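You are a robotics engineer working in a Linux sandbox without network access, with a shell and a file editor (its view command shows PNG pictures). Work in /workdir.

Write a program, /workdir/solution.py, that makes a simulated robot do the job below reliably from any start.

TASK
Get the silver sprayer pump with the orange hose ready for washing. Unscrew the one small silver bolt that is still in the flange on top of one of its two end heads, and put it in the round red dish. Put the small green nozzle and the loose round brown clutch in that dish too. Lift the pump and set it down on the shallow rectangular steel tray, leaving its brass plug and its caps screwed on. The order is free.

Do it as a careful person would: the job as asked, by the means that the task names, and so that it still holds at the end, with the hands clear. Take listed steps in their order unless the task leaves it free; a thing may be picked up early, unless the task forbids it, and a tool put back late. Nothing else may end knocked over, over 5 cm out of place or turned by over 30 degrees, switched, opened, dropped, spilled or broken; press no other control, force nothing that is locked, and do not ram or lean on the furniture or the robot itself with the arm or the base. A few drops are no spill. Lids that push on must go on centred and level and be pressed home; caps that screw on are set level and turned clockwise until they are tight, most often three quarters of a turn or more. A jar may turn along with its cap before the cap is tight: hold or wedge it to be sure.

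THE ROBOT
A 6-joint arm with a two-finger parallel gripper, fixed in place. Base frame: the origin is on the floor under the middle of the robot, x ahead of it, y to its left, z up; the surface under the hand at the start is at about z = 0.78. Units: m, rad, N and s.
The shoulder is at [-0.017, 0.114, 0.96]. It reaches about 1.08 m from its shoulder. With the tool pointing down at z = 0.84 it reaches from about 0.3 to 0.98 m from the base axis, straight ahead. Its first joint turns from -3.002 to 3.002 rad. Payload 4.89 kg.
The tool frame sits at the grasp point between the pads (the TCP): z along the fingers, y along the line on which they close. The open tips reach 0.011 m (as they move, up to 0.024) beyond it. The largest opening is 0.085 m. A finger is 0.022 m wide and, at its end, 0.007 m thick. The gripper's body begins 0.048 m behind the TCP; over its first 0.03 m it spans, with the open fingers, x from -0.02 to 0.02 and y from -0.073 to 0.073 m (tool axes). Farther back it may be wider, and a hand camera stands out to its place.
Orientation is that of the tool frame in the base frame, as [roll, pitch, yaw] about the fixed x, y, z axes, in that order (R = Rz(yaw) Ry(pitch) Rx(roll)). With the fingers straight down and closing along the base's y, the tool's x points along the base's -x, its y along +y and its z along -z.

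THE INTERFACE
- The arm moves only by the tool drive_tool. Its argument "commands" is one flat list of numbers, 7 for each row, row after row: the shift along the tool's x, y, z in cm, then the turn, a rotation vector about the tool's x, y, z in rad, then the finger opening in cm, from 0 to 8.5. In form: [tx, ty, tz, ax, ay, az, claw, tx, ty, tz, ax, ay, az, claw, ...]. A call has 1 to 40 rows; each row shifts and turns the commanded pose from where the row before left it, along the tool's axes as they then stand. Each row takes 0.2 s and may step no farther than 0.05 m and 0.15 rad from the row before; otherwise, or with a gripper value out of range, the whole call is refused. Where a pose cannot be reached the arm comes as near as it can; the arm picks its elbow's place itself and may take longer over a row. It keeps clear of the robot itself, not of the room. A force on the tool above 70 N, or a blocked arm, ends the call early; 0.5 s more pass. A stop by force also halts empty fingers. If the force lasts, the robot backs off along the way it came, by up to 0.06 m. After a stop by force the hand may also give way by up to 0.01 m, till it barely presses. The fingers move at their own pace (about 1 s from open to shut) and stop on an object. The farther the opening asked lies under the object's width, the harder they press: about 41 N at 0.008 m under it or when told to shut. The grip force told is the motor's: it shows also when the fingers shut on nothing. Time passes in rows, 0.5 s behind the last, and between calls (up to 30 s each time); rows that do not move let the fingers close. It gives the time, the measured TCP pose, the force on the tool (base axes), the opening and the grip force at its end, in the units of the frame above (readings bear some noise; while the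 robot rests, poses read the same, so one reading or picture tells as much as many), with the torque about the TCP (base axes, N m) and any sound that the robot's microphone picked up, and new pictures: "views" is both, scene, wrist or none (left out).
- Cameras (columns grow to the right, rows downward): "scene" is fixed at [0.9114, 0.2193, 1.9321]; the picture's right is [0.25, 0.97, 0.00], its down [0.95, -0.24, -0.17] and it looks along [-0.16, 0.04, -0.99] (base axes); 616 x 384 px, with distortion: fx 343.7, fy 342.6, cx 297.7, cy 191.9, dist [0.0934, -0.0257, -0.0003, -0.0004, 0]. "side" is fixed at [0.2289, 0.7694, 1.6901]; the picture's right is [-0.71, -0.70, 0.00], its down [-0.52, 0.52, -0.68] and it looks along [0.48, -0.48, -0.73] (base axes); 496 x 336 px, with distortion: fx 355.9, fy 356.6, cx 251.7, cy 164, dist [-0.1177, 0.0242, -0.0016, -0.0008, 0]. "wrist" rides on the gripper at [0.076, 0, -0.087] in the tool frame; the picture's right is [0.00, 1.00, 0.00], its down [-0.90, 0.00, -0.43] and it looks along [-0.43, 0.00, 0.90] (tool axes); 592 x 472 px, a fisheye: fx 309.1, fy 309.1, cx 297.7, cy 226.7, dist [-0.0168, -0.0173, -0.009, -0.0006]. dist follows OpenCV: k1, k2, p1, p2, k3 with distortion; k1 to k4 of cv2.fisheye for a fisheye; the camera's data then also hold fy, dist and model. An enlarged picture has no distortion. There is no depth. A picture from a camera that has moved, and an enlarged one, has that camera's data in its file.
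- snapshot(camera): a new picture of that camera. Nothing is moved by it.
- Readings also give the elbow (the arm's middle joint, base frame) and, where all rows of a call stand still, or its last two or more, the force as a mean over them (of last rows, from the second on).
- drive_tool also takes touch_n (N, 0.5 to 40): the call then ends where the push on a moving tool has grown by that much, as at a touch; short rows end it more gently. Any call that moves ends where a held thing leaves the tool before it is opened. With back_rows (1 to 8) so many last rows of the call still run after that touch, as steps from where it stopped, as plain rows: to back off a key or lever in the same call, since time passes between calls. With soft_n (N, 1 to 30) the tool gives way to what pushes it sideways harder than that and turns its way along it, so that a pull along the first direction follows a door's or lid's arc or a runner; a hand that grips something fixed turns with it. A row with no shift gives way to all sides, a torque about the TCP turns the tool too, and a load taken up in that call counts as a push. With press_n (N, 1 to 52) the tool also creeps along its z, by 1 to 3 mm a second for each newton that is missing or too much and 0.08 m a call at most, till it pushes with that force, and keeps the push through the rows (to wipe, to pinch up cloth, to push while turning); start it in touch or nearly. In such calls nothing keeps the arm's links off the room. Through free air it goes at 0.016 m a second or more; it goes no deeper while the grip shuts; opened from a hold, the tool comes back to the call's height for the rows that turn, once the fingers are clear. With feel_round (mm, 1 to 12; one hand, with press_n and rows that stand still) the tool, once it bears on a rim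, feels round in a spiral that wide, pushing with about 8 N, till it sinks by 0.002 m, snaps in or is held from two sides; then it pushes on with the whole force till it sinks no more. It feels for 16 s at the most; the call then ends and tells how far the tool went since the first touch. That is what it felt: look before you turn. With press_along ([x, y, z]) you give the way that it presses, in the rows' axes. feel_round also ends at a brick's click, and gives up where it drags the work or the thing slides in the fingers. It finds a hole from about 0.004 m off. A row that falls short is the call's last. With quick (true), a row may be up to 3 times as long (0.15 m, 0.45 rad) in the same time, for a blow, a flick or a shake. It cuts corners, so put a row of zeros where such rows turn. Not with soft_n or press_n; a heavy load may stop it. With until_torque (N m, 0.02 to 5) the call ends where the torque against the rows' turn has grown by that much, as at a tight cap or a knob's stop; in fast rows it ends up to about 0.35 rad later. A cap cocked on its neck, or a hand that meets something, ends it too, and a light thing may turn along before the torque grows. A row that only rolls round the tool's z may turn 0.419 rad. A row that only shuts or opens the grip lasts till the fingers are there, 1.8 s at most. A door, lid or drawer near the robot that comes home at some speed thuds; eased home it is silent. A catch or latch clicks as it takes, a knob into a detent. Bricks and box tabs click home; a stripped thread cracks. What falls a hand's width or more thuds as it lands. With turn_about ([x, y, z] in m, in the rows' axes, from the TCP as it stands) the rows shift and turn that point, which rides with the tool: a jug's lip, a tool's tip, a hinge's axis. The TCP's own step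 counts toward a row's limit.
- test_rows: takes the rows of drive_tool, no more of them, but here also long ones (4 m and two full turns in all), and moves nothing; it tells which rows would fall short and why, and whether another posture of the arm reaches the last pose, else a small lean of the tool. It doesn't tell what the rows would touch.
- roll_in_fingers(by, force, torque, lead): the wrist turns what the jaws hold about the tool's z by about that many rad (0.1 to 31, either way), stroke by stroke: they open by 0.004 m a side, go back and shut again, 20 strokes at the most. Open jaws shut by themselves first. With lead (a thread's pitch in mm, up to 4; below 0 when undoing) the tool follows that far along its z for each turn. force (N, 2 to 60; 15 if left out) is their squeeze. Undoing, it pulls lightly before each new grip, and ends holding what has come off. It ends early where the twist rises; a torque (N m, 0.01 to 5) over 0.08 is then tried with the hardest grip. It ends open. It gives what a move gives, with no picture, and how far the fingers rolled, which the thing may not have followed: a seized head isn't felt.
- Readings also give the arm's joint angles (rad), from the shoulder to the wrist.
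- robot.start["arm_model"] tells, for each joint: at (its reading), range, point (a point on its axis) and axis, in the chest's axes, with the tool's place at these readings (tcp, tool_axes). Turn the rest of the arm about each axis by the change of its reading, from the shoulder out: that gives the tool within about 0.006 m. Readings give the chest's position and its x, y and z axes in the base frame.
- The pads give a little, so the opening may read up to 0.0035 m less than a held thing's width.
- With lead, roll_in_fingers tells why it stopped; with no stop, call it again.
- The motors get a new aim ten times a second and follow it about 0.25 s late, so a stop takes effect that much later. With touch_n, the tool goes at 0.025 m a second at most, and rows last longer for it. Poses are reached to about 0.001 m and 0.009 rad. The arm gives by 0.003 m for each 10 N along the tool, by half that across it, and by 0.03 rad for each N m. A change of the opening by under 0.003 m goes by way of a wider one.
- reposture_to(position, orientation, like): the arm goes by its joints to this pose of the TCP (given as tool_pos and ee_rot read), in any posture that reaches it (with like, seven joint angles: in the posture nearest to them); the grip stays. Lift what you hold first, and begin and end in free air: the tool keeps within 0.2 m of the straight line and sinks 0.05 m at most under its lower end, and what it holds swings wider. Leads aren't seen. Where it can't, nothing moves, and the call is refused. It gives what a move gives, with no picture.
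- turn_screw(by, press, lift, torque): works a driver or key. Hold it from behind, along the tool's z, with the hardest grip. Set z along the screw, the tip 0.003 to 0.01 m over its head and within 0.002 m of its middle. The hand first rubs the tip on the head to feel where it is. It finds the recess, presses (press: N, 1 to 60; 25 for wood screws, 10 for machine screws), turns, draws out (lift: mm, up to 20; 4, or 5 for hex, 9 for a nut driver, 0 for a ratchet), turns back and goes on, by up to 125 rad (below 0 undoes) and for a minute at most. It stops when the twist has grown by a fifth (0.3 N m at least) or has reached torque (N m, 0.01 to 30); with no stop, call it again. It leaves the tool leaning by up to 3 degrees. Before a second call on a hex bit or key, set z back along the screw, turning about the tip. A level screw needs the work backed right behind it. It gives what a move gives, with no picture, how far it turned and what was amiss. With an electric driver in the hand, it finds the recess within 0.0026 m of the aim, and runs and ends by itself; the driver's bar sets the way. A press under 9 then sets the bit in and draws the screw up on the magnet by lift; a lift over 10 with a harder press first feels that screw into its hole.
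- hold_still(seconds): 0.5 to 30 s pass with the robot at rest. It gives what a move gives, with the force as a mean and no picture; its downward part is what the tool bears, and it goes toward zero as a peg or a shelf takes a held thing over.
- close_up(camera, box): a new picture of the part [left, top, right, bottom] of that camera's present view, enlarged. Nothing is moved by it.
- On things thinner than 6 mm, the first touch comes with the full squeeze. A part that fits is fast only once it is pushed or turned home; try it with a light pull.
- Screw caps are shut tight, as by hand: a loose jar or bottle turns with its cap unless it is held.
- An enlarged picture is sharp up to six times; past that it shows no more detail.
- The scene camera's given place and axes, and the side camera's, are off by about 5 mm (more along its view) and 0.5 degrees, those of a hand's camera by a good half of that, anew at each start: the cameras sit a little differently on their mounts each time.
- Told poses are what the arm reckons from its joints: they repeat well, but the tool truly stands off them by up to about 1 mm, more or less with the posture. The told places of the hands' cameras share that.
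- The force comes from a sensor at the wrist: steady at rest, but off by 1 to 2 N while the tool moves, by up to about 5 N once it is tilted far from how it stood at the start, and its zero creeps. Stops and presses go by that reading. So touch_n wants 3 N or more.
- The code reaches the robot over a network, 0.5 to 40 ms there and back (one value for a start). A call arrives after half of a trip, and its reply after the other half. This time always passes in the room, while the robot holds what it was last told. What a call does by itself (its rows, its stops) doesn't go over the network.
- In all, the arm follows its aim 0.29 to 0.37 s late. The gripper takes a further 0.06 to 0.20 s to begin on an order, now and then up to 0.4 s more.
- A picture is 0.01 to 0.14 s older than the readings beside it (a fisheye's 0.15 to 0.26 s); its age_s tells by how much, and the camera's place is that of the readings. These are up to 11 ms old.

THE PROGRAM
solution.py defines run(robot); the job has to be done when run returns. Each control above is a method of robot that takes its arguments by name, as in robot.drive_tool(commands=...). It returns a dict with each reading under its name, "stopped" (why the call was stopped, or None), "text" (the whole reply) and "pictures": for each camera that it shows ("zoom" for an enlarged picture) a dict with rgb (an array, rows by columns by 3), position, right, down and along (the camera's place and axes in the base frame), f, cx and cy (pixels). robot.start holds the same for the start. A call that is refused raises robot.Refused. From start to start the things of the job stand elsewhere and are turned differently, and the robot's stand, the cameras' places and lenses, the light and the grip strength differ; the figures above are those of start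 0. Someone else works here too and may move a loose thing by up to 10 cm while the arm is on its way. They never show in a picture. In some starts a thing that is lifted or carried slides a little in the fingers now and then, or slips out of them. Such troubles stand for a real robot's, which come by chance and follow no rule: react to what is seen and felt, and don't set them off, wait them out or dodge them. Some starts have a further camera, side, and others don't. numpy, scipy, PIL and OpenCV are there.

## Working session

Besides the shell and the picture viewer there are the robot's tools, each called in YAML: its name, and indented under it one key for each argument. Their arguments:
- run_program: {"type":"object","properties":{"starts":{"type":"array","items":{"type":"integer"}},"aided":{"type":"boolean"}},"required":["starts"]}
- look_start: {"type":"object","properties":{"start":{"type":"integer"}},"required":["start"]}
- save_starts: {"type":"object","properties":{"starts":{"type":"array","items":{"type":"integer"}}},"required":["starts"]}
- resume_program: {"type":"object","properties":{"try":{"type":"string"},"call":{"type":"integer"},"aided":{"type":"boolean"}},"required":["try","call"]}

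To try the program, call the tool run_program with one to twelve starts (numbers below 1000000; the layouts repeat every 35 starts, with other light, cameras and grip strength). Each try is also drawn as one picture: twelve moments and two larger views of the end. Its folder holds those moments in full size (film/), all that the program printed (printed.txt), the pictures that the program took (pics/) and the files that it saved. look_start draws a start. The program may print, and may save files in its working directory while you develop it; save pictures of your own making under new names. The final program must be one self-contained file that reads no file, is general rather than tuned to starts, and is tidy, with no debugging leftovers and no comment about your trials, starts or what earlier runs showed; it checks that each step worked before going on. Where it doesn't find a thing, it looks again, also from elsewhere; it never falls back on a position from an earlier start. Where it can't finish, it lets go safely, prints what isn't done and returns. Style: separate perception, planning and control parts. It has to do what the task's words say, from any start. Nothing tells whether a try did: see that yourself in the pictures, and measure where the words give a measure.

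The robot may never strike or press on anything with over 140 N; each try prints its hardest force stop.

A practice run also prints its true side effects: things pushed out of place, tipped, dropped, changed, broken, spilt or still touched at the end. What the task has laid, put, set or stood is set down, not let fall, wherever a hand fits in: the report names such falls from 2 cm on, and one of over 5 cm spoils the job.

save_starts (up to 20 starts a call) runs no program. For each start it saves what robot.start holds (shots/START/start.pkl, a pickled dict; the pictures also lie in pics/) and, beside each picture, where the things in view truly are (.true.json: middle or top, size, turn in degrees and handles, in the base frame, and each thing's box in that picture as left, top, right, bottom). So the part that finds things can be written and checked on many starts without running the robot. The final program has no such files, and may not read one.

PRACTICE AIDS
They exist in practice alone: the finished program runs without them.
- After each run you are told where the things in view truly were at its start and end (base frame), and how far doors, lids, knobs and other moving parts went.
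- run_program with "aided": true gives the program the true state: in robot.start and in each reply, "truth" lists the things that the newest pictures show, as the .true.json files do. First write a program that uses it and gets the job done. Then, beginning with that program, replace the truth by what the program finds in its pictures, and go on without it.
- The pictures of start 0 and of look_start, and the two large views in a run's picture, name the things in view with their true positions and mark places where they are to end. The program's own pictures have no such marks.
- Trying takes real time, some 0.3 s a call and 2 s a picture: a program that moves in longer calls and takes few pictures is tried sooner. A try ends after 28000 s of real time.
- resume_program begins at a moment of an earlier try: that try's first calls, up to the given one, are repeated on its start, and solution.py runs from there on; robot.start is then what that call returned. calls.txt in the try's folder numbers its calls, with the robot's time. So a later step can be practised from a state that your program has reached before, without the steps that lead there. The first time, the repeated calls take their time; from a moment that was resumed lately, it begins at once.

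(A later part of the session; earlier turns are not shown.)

run_program:
  starts: [0,20,5,13]
  aided: true

```text
start 0: the program crashed; ended at 40 s after 24 calls; force stops 0; side effects: none; picture: runs/027_start0/film.png
truly, at the start (base frame, m): red tank lid middle [0.989, 0.058, 0.794], turned 54.0 degrees; sprayer pump middle [0.77, 0.525, 0.825], turned -82.0 degrees; steel parts tray middle [0.45, 0.28, 0.791], turned -90.0 degrees; loose clutch middle [0.646, 0.37, 0.785], turned -90.0 degrees; short T-spanner middle [0.544, 0.56, 0.786], turned 18.0 degrees; clutch drum middle [0.693, 0.514, 0.825], turned to 0.0 degrees (shut 0.0, open 360.0); clutch rotor middle [0.425, 0.725, 0.84], turned to -0.0 degrees (shut 0.0, open 360.0); stripped engine middle [0.451, 0.747, 0.844], turned -90.0 degrees
truly, at the end (base frame, m): red tank lid middle [0.989, 0.058, 0.794], turned 54.0 degrees; sprayer pump middle [0.77, 0.525, 0.825], turned -82.0 degrees; steel parts tray middle [0.45, 0.28, 0.791], turned -90.0 degrees; loose clutch middle [0.646, 0.37, 0.785], turned -90.0 degrees; head bolt middle [0.997, 0.02, 0.789], turned 106.0 degrees; head bolt middle [0.979, 0.019, 0.789], turned 42.0 degrees; M6 nut middle [1.013, 0.031, 0.787], turned 64.0 degrees; long socket screw middle [0.967, 0.038, 0.788], turned -68.0 degrees; stubby screw middle [0.958, 0.021, 0.789], turned -96.0 degrees; head bolt middle [1.03, 0.039, 0.789], turned 28.0 degrees; thick rusty nut middle [0.989, 0.058, 0.787], turned 54.0 degrees; valve seat middle [1.008, 0.057, 0.789], turned 54.0 degrees; head bolt middle [1.034, 0.06, 0.789], turned 11.0 degrees; 14 mm hexagon screw middle [0.949, 0.054, 0.788], turned 98.0 degrees; 20 mm hexagon screw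 middle [0.954, 0.066, 0.788], turned -56.0 degrees; long M6 bolt middle [1.023, 0.083, 0.789], turned 43.0 degrees
truly, parts that move: clutch drum turns from 0 (shut) to 360 (open) degrees: 0 at the start, 0 to 0 on the way, 0 at the end; clutch rotor turns from 0 (shut) to 360 (open) degrees: -0 at the start, -0 to -0 on the way, 0 at the end; primer bulb slides from 0 (shut) to 6 (open) mm: -0 at the start, -0 to -0 on the way, -0 at the end
Traceback (most recent call last):
  File "solution.py", line 1353, in run
    try: _run(_Robot(robot))
         ~~~~^^^^^^^^^^^^^^^
  File "solution.py", line 1276, in run
    t = truth("head bolt", dish.pos); grab(t, 0.785)
                                      ~~~~^^^^^^^^^^
  File "solution.py", line 1274, in grab
    arm.move(arm.aim.at(0.862), speed=STEADY)
    ~~~~~~~~^^^^^^^^^^^^^^^^^^^^^^^^^^^^^^^^^
  File "solution.py", line 904, in move
    return self.drive(path + [(start, opening)] * (settle or not path), **options)
           ~~~~~~~~~~^^^^^^^^^^^^^^^^^^^^^^^^^^^^^^^^^^^^^^^^^^^^^^^^^^^^^^^^^^^^^
  File "solution.py", line 888, in drive
    raise Slipped
<run_path>.Slipped: what the fingers held has slipped out

start 20: the program ran to its end; ended at 40 s after 24 calls; force stops 0; side effects: none; picture: runs/027_start20/film.png
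truly, at the start (base frame, m): green nozzle middle [0.644, 0.36, 0.784], turned -158.0 degrees; red tank lid middle [1.049, -0.021, 0.794], turned 0.0 degrees; sprayer pump middle [0.769, 0.475, 0.825], turned -82.0 degrees; steel parts tray middle [0.45, 0.23, 0.791], turned -90.0 degrees; loose clutch middle [0.646, 0.321, 0.785], turned -90.0 degrees; green screwdriver middle [0.755, -0.314, 0.941], turned -58.0 degrees; cleaning brush middle [0.806, -0.294, 0.94], turned 122.0 degrees; 19 mm plug spanner middle [0.834, -0.258, 0.945], turned -59.0 degrees; tool tray middle [0.831, -0.285, 0.942], turned -58.0 degrees; yellow screwdriver middle [0.888, -0.24, 0.943], turned -59.0 degrees; long T-spanner middle [0.702, -0.014, 0.796], turned 16.0 degrees; 24 mm spanner middle [0.48, -0.372, 0.787], turned -88.0 degrees; 12 mm spanner middle [0.868, -0.252, 0.938], turned -58.0 degrees; teal screwdriver middle [0.906, -0.227, 0.943], turned -57.0 degrees; 4.5 mm T-handle hex key middle [0.666, -0.032, 0.785], turned -80.0 degrees; small screwdriver middle [0.595, 0.049, 0.786], turned 162.0 degrees
truly, at the end (base frame, m): red tank lid middle [1.049, -0.021, 0.794], turned 0.0 degrees; sprayer pump middle [0.769, 0.475, 0.825], turned -82.0 degrees; steel parts tray middle [0.45, 0.23, 0.791], turned -90.0 degrees; loose clutch middle [0.646, 0.321, 0.785], turned -90.0 degrees; head bolt middle [1.022, -0.051, 0.789], turned 42.0 degrees; head bolt middle [1.01, -0.038, 0.789], turned -17.0 degrees; M6 nut middle [1.041, -0.056, 0.787], turned 10.0 degrees; stubby screw middle [1.001, -0.017, 0.789], turned -150.0 degrees; long socket screw middle [1.02, -0.014, 0.788], turned -122.0 degrees; head bolt middle [1.057, -0.065, 0.789], turned -28.0 degrees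; valve seat middle [1.059, -0.037, 0.789], turned 0.0 degrees; thick rusty nut middle [1.049, -0.021, 0.787], turned 0.0 degrees; head bolt middle [1.077, -0.057, 0.789], turned -45.0 degrees; 14 mm hexagon screw middle [1.023, 0.009, 0.788], turned 43.0 degrees; 20 mm hexagon screw middle [1.035, 0.012, 0.788], turned -111.0 degrees; long M6 bolt middle [1.089, -0.034, 0.788], turned -12.0 degrees
truly, parts that move: clutch drum turns from 0 (shut) to 360 (open) degrees: 0 at the start, 0 to 0 on the way, 0 at the end; clutch rotor turns from 0 (shut) to 360 (open) degrees: 0 at the start, 0 to 0 on the way, 0 at the end; primer bulb slides from 0 (shut) to 6 (open) mm: -0 at the start, -0 to -0 on the way, -0 at the end

start 5: the program crashed; ended at 39 s after 25 calls; force stops 0; side effects: none; picture: runs/027_start5/film.png
truly, at the start (base frame, m): green nozzle middle [0.644, 0.41, 0.784], turned -158.0 degrees; red tank lid middle [1.038, 0.051, 0.794], turned -71.0 degrees; sprayer pump middle [0.77, 0.525, 0.825], turned -82.0 degrees; steel parts tray middle [0.45, 0.28, 0.791], turned -90.0 degrees; loose clutch middle [0.646, 0.37, 0.785], turned -90.0 degrees; short T-spanner middle [0.544, 0.56, 0.786], turned 18.0 degrees; clutch rotor middle [0.425, 0.725, 0.84], turned to -0.0 degrees (shut 0.0, open 360.0); clutch drum middle [0.693, 0.514, 0.825], turned to 0.0 degrees (shut 0.0, open 360.0); stripped engine middle [0.451, 0.747, 0.844], turned -90.0 degrees; 10 mm spanner middle [0.729, 0.382, 0.783], turned -92.0 degrees; primer bulb middle [0.395, 0.787, 0.873], slid to -0.0 (shut 0.0, open 0.006); grease cup middle [0.775, 0.431, 0.833], turned 98.0 degrees; clutch rotor middle [0.661, 0.685, 0.846], turned to 0.0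 degrees (shut 0.0, open 360.0); small screwdriver middle [0.595, 0.099, 0.786], turned 162.0 degrees
truly, at the end (base frame, m): green nozzle middle [0.644, 0.41, 0.784], turned -158.0 degrees; red tank lid middle [1.038, 0.051, 0.794], turned -71.0 degrees; sprayer pump middle [0.77, 0.525, 0.825], turned -82.0 degrees; steel parts tray middle [0.45, 0.28, 0.791], turned -90.0 degrees; loose clutch middle [0.646, 0.37, 0.785], turned -90.0 degrees; head bolt middle [1.006, 0.067, 0.789], turned -64.0 degrees; head bolt middle [1.009, 0.081, 0.789], turned -88.0 degrees; M6 nut middle [1.002, 0.047, 0.787], turned -61.0 degrees; head bolt middle [0.999, 0.028, 0.789], turned -98.0 degrees; valve seat middle [1.027, 0.036, 0.789], turned -71.0 degrees; long socket screw middle [1.035, 0.08, 0.788], turned 167.0 degrees; stubby screw middle [1.026, 0.096, 0.789], turned 139.0 degrees; thick rusty nut middle [1.038, 0.051, 0.787], turned -71.0 degrees; head bolt middle [1.013, 0.013, 0.789], turned -115.0 degrees; 14 mm hexagon screw middle [1.058, 0.085, 0.788], turned -28.0 degrees; long M6 bolt middle [1.038, 0.009, 0.789], turned -82.0 degrees
truly, parts that move: clutch rotor turns from 0 (shut) to 360 (open) degrees: -0 at the start, -0 to -0 on the way, -0 at the end; clutch drum turns from 0 (shut) to 360 (open) degrees: 0 at the start, 0 to 0 on the way, 0 at the end; primer bulb slides from 0 (shut) to 6 (open) mm: -0 at the start, -0 to -0 on the way, -0 at the end; clutch rotor turns from 0 (shut) to 360 (open) degrees: 0 at the start, 0 to 0 on the way, 0 at the end; clutch rotor turns from 0 (shut) to 360 (open) degrees: 0 at the start, 0 to 0 on the way, 0 at the end
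Traceback (most recent call last):
  File "solution.py", line 1353, in run
    try: _run(_Robot(robot))
         ~~~~^^^^^^^^^^^^^^^
  File "solution.py", line 1276, in run
    t = truth("head bolt", dish.pos); grab(t, 0.785)
                                      ~~~~^^^^^^^^^^
  File "solution.py", line 1274, in grab
    arm.move(arm.aim.at(0.862), speed=STEADY)
    ~~~~~~~~^^^^^^^^^^^^^^^^^^^^^^^^^^^^^^^^^
  File "solution.py", line 904, in move
    return self.drive(path + [(start, opening)] * (settle or not path), **options)
           ~~~~~~~~~~^^^^^^^^^^^^^^^^^^^^^^^^^^^^^^^^^^^^^^^^^^^^^^^^^^^^^^^^^^^^^
  File "solution.py", line 888, in drive
    raise Slipped
<run_path>.Slipped: what the fingers held has slipped out

start 13: the program crashed; ended at 65 s after 43 calls; force stops 0; side effects: head bolt was pushed out of place; picture: runs/027_start13/film.png
truly, at the start (base frame, m): green nozzle middle [0.644, 0.31, 0.784], turned -158.0 degrees; red tank lid middle [0.993, -0.018, 0.794], turned 167.0 degrees; sprayer pump middle [0.77, 0.425, 0.825], turned -82.0 degrees; steel parts tray middle [0.45, 0.18, 0.791], turned -90.0 degrees; loose clutch middle [0.646, 0.27, 0.785], turned -90.0 degrees; short T-spanner middle [0.544, 0.46, 0.786], turned 18.0 degrees; stripped engine middle [0.451, 0.647, 0.844], turned -90.0 degrees; clutch rotor middle [0.425, 0.625, 0.84], turned to -0.0 degrees (shut 0.0, open 360.0); clutch drum middle [0.693, 0.414, 0.825], turned to 0.0 degrees (shut 0.0, open 360.0); clutch rotor middle [0.661, 0.585, 0.846], turned to 0.0 degrees (shut 0.0, open 360.0); primer bulb middle [0.395, 0.687, 0.873], slid to -0.0 (shut 0.0, open 0.006); black-hooded engine middle [0.679, 0.636, 0.87], turned -90.0 degrees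; choke lever middle [0.437, 0.721, 0.893], turned to 0.0 degrees (shut 0.0, open 60.0); grease cup middle [0.749, 0.517, 0.833], turned 98.0 degrees; grease cup middle [0.775, 0.331, 0.833], turned 98.0 degrees; valve cover middle [0.693, 0.543, 0.787], turned -70.0 degrees
truly, at the end (base frame, m): green nozzle middle [0.644, 0.31, 0.784], turned -158.0 degrees; red tank lid middle [0.993, -0.018, 0.794], turned 167.0 degrees; sprayer pump middle [0.77, 0.425, 0.825], turned -82.0 degrees; steel parts tray middle [0.45, 0.18, 0.791], turned -90.0 degrees; loose clutch middle [0.646, 0.27, 0.785], turned -90.0 degrees; head bolt middle [0.831, 0.248, 0.789], turned 168.0 degrees; head bolt middle [0.843, 0.313, 0.853], turned -82.0 degrees; grease cup middle [0.775, 0.331, 0.833], turned 98.0 degrees; 10 mm spanner middle [0.729, 0.282, 0.783], turned -92.0 degrees; drain plug middle [0.822, 0.432, 0.865], turned -82.0 degrees; oil cap middle [0.856, 0.437, 0.829], turned -82.0 degrees; stop wire middle [1.027, 0.232, 0.785]; clutch drum middle [0.693, 0.414, 0.825], turned to 0.0 degrees (shut 0.0, open 360.0); chain sprocket middle [0.81, 0.468, 0.782], turned -90.0 degrees; primer bulb middle [1.07, 0.249, 0.873], slid to -0.0 (shut 0.0, open 0.006); blue rag middle [0.72, 0.017, 0.793]
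truly, parts that move: clutch rotor turns from 0 (shut) to 360 (open) degrees: -0 at the start, -0 to -0 on the way, -0 at the end; clutch drum turns from 0 (shut) to 360 (open) degrees: 0 at the start, 0 to 0 on the way, 0 at the end; clutch rotor turns from 0 (shut) to 360 (open) degrees: 0 at the start, 0 to 0 on the way, 0 at the end; primer bulb slides from 0 (shut) to 6 (open) mm: -0 at the start, -0 to -0 on the way, -0 at the end; choke lever turns from 0 (shut) to 60 (open) degrees: 0 at the start, 0 to 0 on the way, 0 at the end; clutch rotor turns from 0 (shut) to 360 (open) degrees: 0 at the start, 0 to 0 on the way, 0 at the end; starter handle slides from 0 (shut) to 450 (open) mm: -0 at the start, -0 to -0 on the way, -0 at the end
Traceback (most recent call last):
  File "solution.py", line 1353, in run
    try: _run(_Robot(robot))
         ~~~~^^^^^^^^^^^^^^^
  File "solution.py", line 1292, in run
    grab(t, BENCH)
    ~~~~^^^^^^^^^^
  File "solution.py", line 1274, in grab
    arm.move(arm.aim.at(0.862), speed=STEADY)
    ~~~~~~~~^^^^^^^^^^^^^^^^^^^^^^^^^^^^^^^^^
  File "solution.py", line 904, in move
    return self.drive(path + [(start, opening)] * (settle or not path), **options)
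           ~~~~~~~~~~^^^^^^^^^^^^^^^^^^^^^^^^^^^^^^^^^^^^^^^^^^^^^^^^^^^^^^^^^^^^^
  File "solution.py", line 888, in drive
    raise Slipped
<run_path>.Slipped: what the fingers held has slipped out
```

```bash
cd /workdir; ls; cat build.sh; wc -l src/*; ls dev; ls runs | tail -20
```

```text
__pycache__
build.sh
dev
pics
runs
shots
solution.py
src
start0
v
#!/bin/bash
# build.sh [dev] [extra]
cd /workdir
cat src/p1_geometry.py src/p2_perception.py src/p2_shapes.py src/p2_scout.py src/p3_planning.py src/p4_control.py src/p5_job.py > solution.py
[ -n "$2" ] && cat $2 >> solution.py
[ "$1" = dev ] && cat dev/trace.py >> solution.py
python3 -m py_compile solution.py && python3 -m pyflakes solution.py 2>/dev/null; true
  117 src/p1_geometry.py
  231 src/p2_perception.py
  110 src/p2_scout.py
   97 src/p2_shapes.py
  267 src/p3_planning.py
  179 src/p4_control.py
  256 src/p5_job.py
 1257 total
ba.py
ba2.py
base.py
cal.pkl
collect.py
core.py
dump.py
e1.py
e10.py
e11.py
e12.py
e13.py
e14.py
e15.py
e16.py
e2.py
e3.py
e4.py
e5.py
e6.py
e7.py
e8.py
e9.py
list.py
m.py
mont.py
ortho.py
t1.py
t2.py
t3.py
t4.py
t5.py
t6.py
trace.py
x1.py
022_start20
022_start28
022_start9
023_start0
024_start1
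024_start14
024_start17
024_start2
024_start20
024_start28
024_start9
025_start0
026_start1
026_start2
026_start20
026_start9
027_start0
027_start13
027_start20
027_start5
```

```bash
cd /workdir; cat src/p1_geometry.py src/p2_perception.py
```

```text
"""Get the sprayer pump ready for washing.

The loose clutch, the green nozzle and the bolt from the pump's flange go into the red dish,
then the pump is set down in the steel tray. Units are m, rad, N and s, in the base frame.
"""
from contextlib import suppress
from dataclasses import dataclass, replace
from functools import cached_property

import cv2
import numpy as np
from scipy.optimize import least_squares
from scipy.spatial.transform import Rotation

MM = 0.001
BENCH = 0.78
UP = np.array([0.0, 0.0, 1.0])


class Trouble(Exception):
    """A step did not go as planned."""


class Slipped(Trouble):
    def __init__(self):
        super().__init__("what the fingers held has slipped out")


# ======================================================================================
# Geometry
# ======================================================================================

def heading(angle):
    """The level unit vector at this angle from the base's x axis."""
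    return np.array([np.cos(angle), np.sin(angle), 0.0])


def bearing(vector):
    return float(np.arctan2(vector[1], vector[0]))


def wrap(angle, period=2 * np.pi):
    return (angle + period / 2) % period - period / 2


def apart(a, b):
    """The level distance between points."""
    return np.linalg.norm(np.asarray(a)[..., :2] - np.asarray(b)[..., :2], axis=-1)


def at_height(point, z):
    return np.array([point[0], point[1], z])


def turned(points, angle):
    return np.asarray(points, float) @ Rotation.from_euler("z", angle).as_matrix().T


@dataclass(frozen=True)
class Pose:
    """A pose of the tool. At yaw 0 the camera is on the robot's side and the fingers close
    along y; a positive lean tips the fingers away from the camera's side."""
    pos: np.ndarray
    yaw: float = 0.0
    lean: float = 0.0

    @property
    def rotation(self):
        return Rotation.from_euler("ZY", [self.yaw, np.pi - self.lean]).as_matrix()

    def point(self, in_tool):
        return self.pos + np.asarray(in_tool, float) @ self.rotation.T

    def moved(self, shift):
        return replace(self, pos=self.pos + shift)

    def at(self, z):
        return replace(self, pos=at_height(self.pos, z))

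    def toward(self, other, part):
        return Pose(self.pos + part * (other.pos - self.pos),
                    self.yaw + part * (other.yaw - self.yaw),
                    self.lean + part * (other.lean - self.lean))

    @staticmethod
    def placing(in_tool, point, yaw, lean=0.0):
        """The pose that brings a point riding with the tool to a point in the room."""
        return Pose(point - Pose(np.zeros(3), yaw, lean).point(in_tool), yaw, lean)


@dataclass(frozen=True)
class Place:
    """Where a thing is: its origin, its turn about the vertical, and how well it matched."""
    pos: np.ndarray
    angle: float = 0.0
    score: float = 0.0

    def point(self, own):
        return self.pos + turned(own, self.angle)

    def own(self, point):
        return turned(np.asarray(point) - self.pos, -self.angle)

    def at(self, z):
        return replace(self, pos=at_height(self.pos, z))

    def carrying(self, pose, other, period=2 * np.pi):
        """Where a pose that rides with the thing comes to when the thing is at another place."""
        other = replace(other, angle=self.angle + wrap(other.angle - self.angle, period))
        return replace(pose, pos=other.point(self.own(pose.pos)), yaw=pose.yaw + other.angle - self.angle)

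    def carried(self, start, end):
        """Where the thing comes to when an upright hand takes it from one pose to another."""
        turn = end.yaw - start.yaw
        return replace(self, pos=end.pos + turned(self.pos - start.pos, turn), angle=self.angle + turn)


# ======================================================================================
# Perception
# ======================================================================================

class View:
    """A picture together with its camera."""

    def __init__(self, picture, shift=(0, 0, 0), twist=(0, 0, 0), balance=None):
        self.rgb = np.ascontiguousarray(picture["rgb"])
        self.position = np.array(picture["position"]) + shift
        self.axes = Rotation.from_rotvec(twist).apply([picture[axis] for axis in ("right", "down", "along")])
        self.focal = np.array([picture["f"], picture.get("fy") or picture["f"]])
        self.centre = np.array([picture["cx"], picture["cy"]])
        self.fisheye = picture.get("model") == "fisheye"
        self.radial = list(picture.get("dist", ()))[:4 if self.fisheye else 2]
        if balance is None:
            colours = self.rgb[::4, ::4].reshape(-1, 3).astype(np.float32)
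            grey = np.median(colours[(colours.max(1) > 60) & (colours.max(1) < 250)], axis=0)
            balance = grey.mean() / grey
        self.balance = balance

    def project(self, points):
        """The pixels of points; those far outside the lens's field get (-1000, -1000)."""
        local = (np.asarray(points) - self.position) @ self.axes.T
        off_axis = np.linalg.norm(local[..., :2], axis=-1, keepdims=True) + 1e-9
        angle = np.arctan2(off_axis, local[..., 2:])
        spread = angle if self.fisheye else np.tan(np.minimum(angle, 1.0))
        spread = spread * np.polyval([*self.radial[::-1], 1.0], spread ** 2)
        pixels = self.centre + self.focal * local[..., :2] / off_axis * spread
        return np.where(angle < 1.0, pixels, -1000.0)

    def grain(self, point):
        """The size of one pixel at a point."""
        return np.linalg.norm(point - self.position) / self.focal[0]


class Plan:
    """What a view shows, redrawn as a square plan of one level. Cell [i, j] lies i steps
    along x and j steps along y from the corner."""

    def __init__(self, view, centre, cells, step, blur=0.0):
        offsets = step * np.arange(-cells, cells + 1)
        self.points = centre + np.stack(np.meshgrid(offsets, offsets, 0.0, indexing="ij"), -1)[:, :, 0]
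        pixels = view.project(self.points).astype(np.float32)
        self.seen = np.all((pixels >= 1) & (pixels <= np.array(view.rgb.shape[1::-1]) - 2), axis=-1)
        grain = view.grain(centre)
        source = cv2.GaussianBlur(view.rgb, (0, 0), max(0.3, 0.35 * step / grain))
        self.rgb = cv2.remap(source, pixels, None, cv2.INTER_LINEAR, borderMode=cv2.BORDER_REPLICATE)
        self.rgb = (self.rgb * view.balance).astype(np.float32)
        self.blur = max(0.7, 0.6 * grain / step, blur / step)
        self.step = step
        self.layers = {}

    def layer(self, name):
        """How strongly each cell shows a colour (by name) or an edge (by its direction's number)."""
        if name not in self.layers:
            self.layers[name] = np.where(self.seen, self.work_out(name), 0).astype(np.float32)
        return self.layers[name]

    def share(self, name, points):
        """The mean of a layer at these points."""
        cells = np.rint((np.asarray(points) - self.points[0, 0])[:, :2] / self.step).astype(int)
        return float(self.layer(name)[tuple(np.clip(cells, 0, len(self.points) - 1).T)].mean())

    def work_out(self, name):
        if name == "busy":
            return ramp(np.abs(self.edges), 0.3, 0.7)
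        if not isinstance(name, str):
            twice = 2 * np.pi * name / DIRECTIONS
            return np.cos(twice) * self.edges.real + np.sin(twice) * self.edges.imag
        red, green, blue = np.moveaxis(self.rgb + 8, -1, 0)
        if name == "red":
            return ramp(1 - green / red, 0.3, 0.5) * ramp((green - blue) / (red - np.minimum(blue, red - 1)), 0.3, 0.15)
        if name == "orange":
            return ramp(1 - blue / red, 0.3, 0.5) * ramp((green - blue) / (red - np.minimum(blue, red - 1)), 0.15, 0.3)
        if name == "green":
            return ramp(1 - red / green, 0.2, 0.45) * ramp(1 - blue / green, 0.1, 0.25)
        if name == "warm":
            return ramp(1 - blue / red, 0.03, 0.2)
        shade = np.log(red + green + blue)
        span, full = {"light": (8 * MM, 0.4), "ridge": (2 * MM, 0.12)}[name]
        return np.clip((shade - cv2.GaussianBlur(shade, (0, 0), span / self.step)) / full, -1, 1)

    @cached_property
    def edges(self):
        """Edges as complex numbers: twice their direction, with a strength of up to one."""
        shade = cv2.GaussianBlur(np.log(self.rgb + 20), (0, 0), self.blur)
        slope = (np.gradient(shade, axis=0) + 1j * np.gradient(shade, axis=1)) * 3 * self.blur
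        energy = np.mean(np.abs(slope) ** 2, axis=-1).astype(np.float32)
        size = 2 * int(round(1.5 * self.blur)) + 1
        return np.mean(slope ** 2, axis=-1) / (cv2.dilate(energy, np.ones((size, size))) + 0.1 ** 2)


def ramp(value, zero, one):
    return np.clip((value - zero) / (one - zero), 0, 1)


DIRECTIONS = 16


@dataclass(frozen=True)
class Stroke:
    """Points of a thing, all at one height, where a layer should be high (or, with a
    negative weight, low). Edge points also have the direction across their edge."""
    layer: str
    points: np.ndarray
    across: np.ndarray
    weight: float


def line(layer, height, corners, count, weight=1.0):
    """Points spread evenly along a line through corners; lengths are in mm."""
    corners = np.array(corners, float) @ [1, 1j]
    sides = np.diff(corners)
    ends = np.concatenate([[0], np.cumsum(np.abs(sides))])
    stations = (np.arange(count) + 0.5) / count * ends[-1]
    points = np.interp(stations, ends, corners)
    across = np.angle(sides[np.searchsorted(ends, stations) - 1]) + np.pi / 2
    return Stroke(layer, MM * np.column_stack([points.real, points.imag, np.full(count, height)]), across, weight)


def ring(layer, height, centre, radius, count, weight=1.0, arc=(0, 360)):
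    angles = np.radians(np.linspace(*arc, 2 * count + 1))[1::2]
    points = np.array(centre) + radius * np.column_stack([np.cos(angles), np.sin(angles)])
    return Stroke(layer, MM * np.column_stack([points, np.full(count, height)]), angles, weight)


def box(left, right, low, high):
    return [(left, low), (right, low), (right, high), (left, high), (left, low)]


@dataclass(frozen=True)
class Shape:
    """What a thing looks like from above."""
    name: str
    strokes: list
    coarse: float
    fine: float
    period: float = 2 * np.pi
    sure: float = 0.5

    @cached_property
    def radius(self):
        return max(apart(stroke.points, (0, 0)).max() for stroke in self.strokes)

    @cached_property
    def middle(self):
        points = np.vstack([stroke.points for stroke in self.strokes])
        return (points.min(axis=0) + points.max(axis=0)) / 2


def match(view, shape, guess, reach, swing, step, count=1):
    """The best places for a shape within reach and swing of a guess, on a grid of this step."""
    cells, margin = int(np.ceil(reach / step)), int(shape.radius / step) + 2
    plans = {z: Plan(view, guess.pos + z * UP, cells + margin, step, 1.5 * shape.fine)
             for z in {stroke.points[0, 2] for stroke in shape.strokes}}
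    swing = min(swing, shape.period / 2)
    angles = guess.angle + np.linspace(-swing, swing, 2 * int(np.ceil(swing * shape.radius / step / 1.5)) + 1)
    size = 2 * cells + 1
    best, best_angle = np.full((size, size), -np.inf, np.float32), np.zeros((size, size))
    for angle in angles:
        total = np.zeros((size, size), np.float32)
        for stroke in shape.strokes:
            plan = plans[stroke.points[0, 2]]
            corners = margin + np.rint(turned(stroke.points, angle)[:, :2] / step).astype(int)
            directions = np.rint((stroke.across + angle) / np.pi * DIRECTIONS).astype(int) % DIRECTIONS
            part = np.zeros_like(total)
            for (i, j), direction in zip(corners.tolist(), directions.tolist()):
                part += plan.layer(direction if stroke.layer == "edge" else stroke.layer)[i:i + size, j:j + size]
            total += part * np.float32(stroke.weight / len(corners))
        best_angle[total > best] = angle
        best = np.maximum(best, total)
    best /= sum(stroke.weight for stroke in shape.strokes if stroke.weight > 0)
    places = []
    for _ in range(count):
        i, j = np.unravel_index(np.argmax(best), best.shape)
        places.append(Place(guess.pos + step * np.array([i - cells, j - cells, 0]), best_angle[i, j], float(best[i, j])))
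        best[max(0, i - margin):i + margin, max(0, j - margin):j + margin] = -np.inf
    return places


def refine(view, shape, place):
    """Sharpens a coarse match. The score is that of the first finer grid."""
    step, scores = shape.coarse, []
    while step > shape.fine:
        reach, step = (1.5 if scores else 2.5) * step, max(step / 2.5, shape.fine)
        place, = match(view, shape, place, reach, reach / shape.radius, step)
        scores.append(place.score)
    return replace(place, score=scores[0])


def locate(view, shape, guess, reach, swing=np.pi):
    """The best match near a guess, however poor."""
    places = match(view, shape, guess, reach, swing, shape.coarse, count=2)
    return max((refine(view, shape, place) for place in places if place.score > 0.6 * places[0].score or place is places[0]),
               key=lambda place: place.score)


def candidates(view, shape):
    """Likely places of a thing anywhere in an overview, best first."""
    middle = view.position + view.axes[2] * (BENCH - view.position[2]) / view.axes[2, 2]
    middle = at_height((middle + view.position) / 2, BENCH)
    if view.grain(middle) > shape.coarse:
        return []
    places = match(view, shape, Place(middle), min(0.65, 0.8 * (view.position[2] - BENCH)), np.pi, shape.coarse, 3)
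    places = sorted((refine(view, shape, place) for place in places), key=lambda place: -place.score)
    return [place for place in places if place.score > 0.7 * shape.sure]


def fit_mount(sightings, pump, mount):
    """The hand camera's shift and twist on its mount, and the pump's place, that best explain
    where the pump's ports were seen. A sighting is (tool axes, view, place seen, port)."""
    def misses(values):
        place = Place(pump.pos + (*values[:2], 0), pump.angle + values[2])
        errors = [(mount + values[3:]) / np.repeat([2.5 * MM, 0.005], 3)]
        for axes, view, seen, port in sightings:
            ray = Rotation.from_rotvec(axes @ values[6:]).apply(seen.pos + PORT_HEIGHT * UP - view.position)
            eye, target = view.position + axes @ values[3:6], place.point(port) + PORT_HEIGHT * UP
            errors.append((eye + ray * (target[2] - eye[2]) / ray[2] - target)[:2] / (0.2 * MM))
        return np.concatenate(errors)

    values = least_squares(misses, np.zeros(9), x_scale=1 * MM).x
    return mount + values[3:], Place(pump.pos + (*values[:2], 0), pump.angle + values[2], pump.score)


def area_changed(before, after):
    """The area of the patches in which two plans of the dish's floor differ."""
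    change = np.abs(np.log(before.rgb + 20) - np.log(after.rgb + 20)).max(axis=-1) > 0.35
    change &= apart(after.points, after.points.mean(axis=(0, 1))) < 68 * MM
    size = int(round(3 * MM / after.step))
    return cv2.morphologyEx(change.astype(np.uint8), cv2.MORPH_OPEN, np.ones((size, size))).sum() * after.step ** 2
```

```bash
cd /workdir; cat src/p2_shapes.py src/p2_scout.py
```

```text
# What the things look like from above, in mm; heights count from the bench.

def both_ways(*strokes):
    """The strokes and their copies turned by half a turn."""
    return [*strokes, *(replace(stroke, points=turned(stroke.points, np.pi), across=stroke.across + np.pi)
                        for stroke in strokes)]


def hexagon(across_flats):
    angles = np.radians(np.arange(30, 391, 60))
    return across_flats / np.sqrt(3) * np.column_stack([np.cos(angles), np.sin(angles)])


PORT_HEIGHT, BOLT_TOP, HOLE_SPACING = 80 * MM, 81.7 * MM, 20.7 * MM

PORT = Shape("port", [
    ring("edge", 77.4, (0, 0), 10.4, 48, 2),
    ring("edge", 83.7, (0, 0), 5.8, 32),
    ring("edge", 83.7, (0, 0), 3.4, 24),
], coarse=0.6 * MM, fine=0.1 * MM, period=0.0, sure=0.35)

HEX_HEAD = Shape("bolt head", [line("edge", 81.6, hexagon(9.7), 60)],
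                 coarse=0.25 * MM, fine=0.1 * MM, period=np.pi / 3)

EMPTY_HOLE = Shape("empty hole", [ring("edge", 77.1, (0, 0), 2.8, 24)],
                   coarse=0.25 * MM, fine=0.1 * MM, period=0.0)

CLUTCH = Shape("clutch", both_ways(
    ring("edge", 11, (0, 0), 25, 16, 1.5, arc=(33, 153)),
    ring("edge", 11, (16, 0), 3.6, 10),
    line("edge", 11, [(20, 11.5), (13, 11.3), (5, 9), (-4, 9), (-7, 7), (-9, 2), (-9, -2), (-12, -6), (-16, -7.2)], 16, 1.5),
    ring("light", 11, (0, 0), 20, 8, 1.5, arc=(50, 140)),
    line("light", 11, [(-18, -9), (-10, -7.5), (-7, -4), (-6, 5)], 6, -1),
    ring("light", 11, (16, 0), 1, 2, -0.5),
    ring("busy", 11, (0, 0), 19, 8, -1.5, arc=(45, 150)),
), coarse=2 * MM, fine=0.4 * MM, period=np.pi, sure=0.55)

NOZZLE = Shape("nozzle", [
    line("green", 6, [(-7, 0), (7, 0)], 8),
    line("green", 6, [(2, -2.5), (7, -2.5), (7, 2.5), (2, 2.5)], 8),
    line("green", 6, box(-13, 13, -8, 8), 24, -3),
    line("edge", 6, [(0, -3), (-9, -3), (-9, 3), (0, 3)], 12, 0.5),
    line("edge", 6, [(0, -4.6), (9, -4.6), (9, 4.6), (0, 4.6)], 12, 0.5),
], coarse=2 * MM, fine=0.3 * MM)

DISH = Shape("dish", [
    ring("red", 28, (0, 0), 76, 48, 2),
    ring("red", 28, (0, 0), 95, 48, -2),
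    ring("red", 12, (0, 0), 52, 32),
    ring("edge", 28, (0, 0), 80, 64, 2),
    ring("edge", 28, (0, 0), 75.5, 48),
    ring("edge", 12, (0, 0), 60.5, 48),
], coarse=4 * MM, fine=1 * MM, period=0.0, sure=0.45)

TRAY = Shape("tray", both_ways(
    line("edge", 22, [(-86, 67), (86, 67)], 40, 1.4),
    line("edge", 22, [(94, -59), (94, 59)], 28),
    line("edge", 2, [(-80, 61), (80, 61), (88, 53), (88, -53)], 40, 0.8),
    line("ridge", 22, [(-86, 67), (86, 67), (94, 59), (94, -59), (86, -67)], 70, 2.5),
), coarse=4 * MM, fine=0.5 * MM, period=np.pi, sure=0.33)

# The pump's x points away from its clutch drum; its origin is midway between the two ports.
PORTS = MM * np.array([[0, -121.1, 0], [0, 121.1, 0]])
PUMP = Shape("pump", [
    line("edge", 77, [(10, -33.7), (-37, -33.7), (-37, 33.7), (10, 33.7)], 24, 2),
    line("edge", 80, box(-27, -3, -24.7, 24.7), 24),
    line("edge", 80, [(-43, -63), (-52.5, -63), (-75.5, -36), (-75.5, 22), (-68, 43.5), (-43, 43.5)], 30, 2),
    line("edge", 84, box(-64, -52.5, -20.5, 15.5), 20),
    line("edge", 90, [(-125.5, -40), (-125.5, 40)], 12),
    line("edge", 90, [(-116.5, -40), (-116.5, 40)], 12),
    line("edge", 77, [(27, -32), (27, 32)], 10, 0.5),
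    line("edge", 90, hexagon(22) + (17, 0), 18, 0.5),
    ring("edge", 77, (0, -121.1), 10.4, 14),
    ring("edge", 77, (0, 121.1), 10.4, 14),
    line("orange", 40, [(-71, -98), (-56, -110), (-36, -117)], 10),
    ring("orange", 50, (-99, -80), 7, 8, 0.5),
    ring("warm", 90, (17, 0), 6, 6, 0.5),
], coarse=4 * MM, fine=0.6 * MM, sure=0.33)

# The spanner's origin is the middle of its open jaw, which faces along x.
SPANNER = Shape("10 mm spanner", [
    ring("edge", 6, (0, 0), 11.2, 18, 2, arc=(45, 315)),
    line("edge", 6, [(9, 5.3), (-2, 5.3), (-4.3, 0), (-2, -5.3), (9, -5.3)], 12, 2),
    line("edge", 4, [(-13, 3.9), (-100, 3.9)], 16),
    line("edge", 4, [(-13, -3.9), (-100, -3.9)], 16),
    ring("light", 6, (0, 0), 8, 8, 2, arc=(60, 300)),
    line("light", 6, [(0, 0), (10, 0)], 4, -1),
    ring("light", 6, (0, 0), 15, 8, -1, arc=(-130, 130)),
], coarse=2 * MM, fine=0.3 * MM, sure=0.62)

LYING_BOLT = Shape("bolt", [
    line("edge", 4, [(-4, -3), (8, -3), (8, 3), (-4, 3)], 18, 2),
    line("edge", 5, [(-4, -5.5), (-8.5, -5.5), (-8.5, 5.5), (-4, 5.5)], 14, 2),
    line("busy", 4, box(-14, 14, -10, 10), 24, -3),
], coarse=1.5 * MM, fine=0.3 * MM)


class Scout:
    """Takes pictures, finds things in them and remembers where it saw them last."""

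    def __init__(self, robot, arm):
        self.robot, self.arm = robot, arm
        self.balance = View(robot.start["pictures"]["wrist"]).balance
        self.mount = np.zeros(6)
        self.known = {}

    def hand_view(self, picture):
        return View(picture, self.arm.axes @ self.mount[:3], self.arm.axes @ self.mount[3:], self.balance)

    def look(self):
        return self.hand_view(self.robot.snapshot(camera="wrist")["pictures"]["wrist"])

    def enlarge(self, view, point, radius):
        """The surroundings of a point in the present view, enlarged if that is worth while."""
        half, size = max(49, radius / view.grain(point)), np.array(view.rgb.shape[1::-1])
        if half > 0.35 * size.min():
            return view
        middle = np.clip(view.project(point), half, size - half)
        corners = [int(value) for value in (*(middle - half), *(middle + half))]
        return self.hand_view(self.robot.close_up(camera="wrist", box=corners)["pictures"]["zoom"])

    def measure(self, view, shape, guess, reach=8 * MM, swing=0.3):
        """The exact place of a thing that should be close to a guess."""
        radius = shape.radius - apart(shape.middle, (0, 0)) + reach + 10 * MM
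        return locate(self.enlarge(view, guess.point(shape.middle), radius), shape, guess, reach, swing)

    def inspect(self, shape, guess, turn):
        """Looks from above for a thing that may have been moved a little way from a guess."""
        for _ in range(3):
            self.arm.travel(viewpoint(guess.point(shape.middle), turn))
            view = self.look()
            place = locate(view, shape, guess, SHOVE)
            if apart(place.pos, guess.pos) < 0.05 or place.score < 0.6 * shape.sure:
                break
            guess = place
        return view, self.measure(view, shape, place)

    def guesses(self, shape):
        """Places to look at, each with the turn of the hand to look from."""
        if shape.name in self.known:
            yield from ((self.known[shape.name], turn) for turn in (0.0, 2.3, -2.3))
        for pose in SURVEY:
            overview = View(self.robot.snapshot(camera="scene")["pictures"]["scene"])
            yield from ((guess, 0.0) for guess in candidates(overview, shape)[:1])
            self.arm.travel(pose)
            yield from ((guess, 0.0) for guess in candidates(self.look(), shape))

    def find(self, shape):
        """A view of a thing from above, and its place."""
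        for guess, turn in self.guesses(shape):
            view, place = self.inspect(shape, guess.at(BENCH), turn)
            if place.score >= shape.sure:
                self.known[shape.name] = place
                return view, place
        raise Trouble(f"the {shape.name} is nowhere to be seen")

    def dish(self):
        """The dish's place and a plan of its floor."""
        view, dish = self.find(DISH)
        return dish, Plan(view, dish.pos + 6 * MM * UP, 80, 1 * MM)

    def sight_port(self, view, pump, port):
        close = self.enlarge(view, pump.point(port) + PORT_HEIGHT * UP, 35 * MM)
        seen = locate(close, PORT, Place(pump.point(port)), 10 * MM)
        if seen.score < PORT.sure:
            raise Trouble("a port of the pump is not where it was expected")
        return self.arm.axes, close, seen, port

    def sight_ports(self, pump):
        self.arm.travel(viewpoint(pump.pos + PORT_HEIGHT * UP, pump.angle - bearing(pump.pos - SHOULDER)))
        view = self.look()
        return [self.sight_port(view, pump, port) for port in PORTS]

    def pump_height(self, pump):
        """How far the pump stands above the bench: the higher, the wider apart its ports look."""
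        (_, view, first, _), (_, _, second, _) = self.sight_ports(pump)
        return (view.position[2] - BENCH - PORT_HEIGHT) * (1 - apart(*PORTS) / apart(first.pos, second.pos))

    def study_flanges(self):
        """The pump's place and that of its bolt, whose x points away from the port beside it.
        Seeing that port from opposite sides also tells how the camera sits on its mount."""
        pump = self.find(PUMP)[1]
        sightings, holes = self.sight_ports(pump), []
        for _, close, seen, port in sightings:
            for side in (1, -1):
                hole = Place(seen.pos + side * HOLE_SPACING * heading(pump.angle))
                filled = locate(close, HEX_HEAD, hole, 4 * MM).score - locate(close, EMPTY_HOLE, hole, 2 * MM).score
                holes.append((filled, side, port))
        filled, side, port = max(holes, key=lambda hole: hole[0])
        for turn in (np.pi / 2, -np.pi / 2):
            spot = at_height(pump.point(port), BENCH + 0.16)
            self.arm.travel(Pose(spot, natural(pump.angle + turn, spot)), WIDEST)
            sightings.append(self.sight_port(self.look(), pump, port))
        self.mount, pump = fit_mount(sightings, pump, self.mount)
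        self.known[PUMP.name] = pump
        bolt = Place(pump.point(port + (side * HOLE_SPACING, 0, 0)), pump.angle + np.arccos(side), filled)
        return pump, replace(bolt, angle=natural(bolt.angle, bolt.pos))

    def flats(self, bolt):
        """The direction in which one flat of the bolt's head faces, as seen from here."""
        return self.measure(self.look(), HEX_HEAD, bolt, 2 * MM, np.pi).angle

    def look_at_flats(self, bolt):
        self.arm.travel(Pose(bolt.pos + 0.15 * UP, natural(bolt.angle - np.pi / 2, bolt.pos)), 0.05)
        return self.flats(bolt)
```

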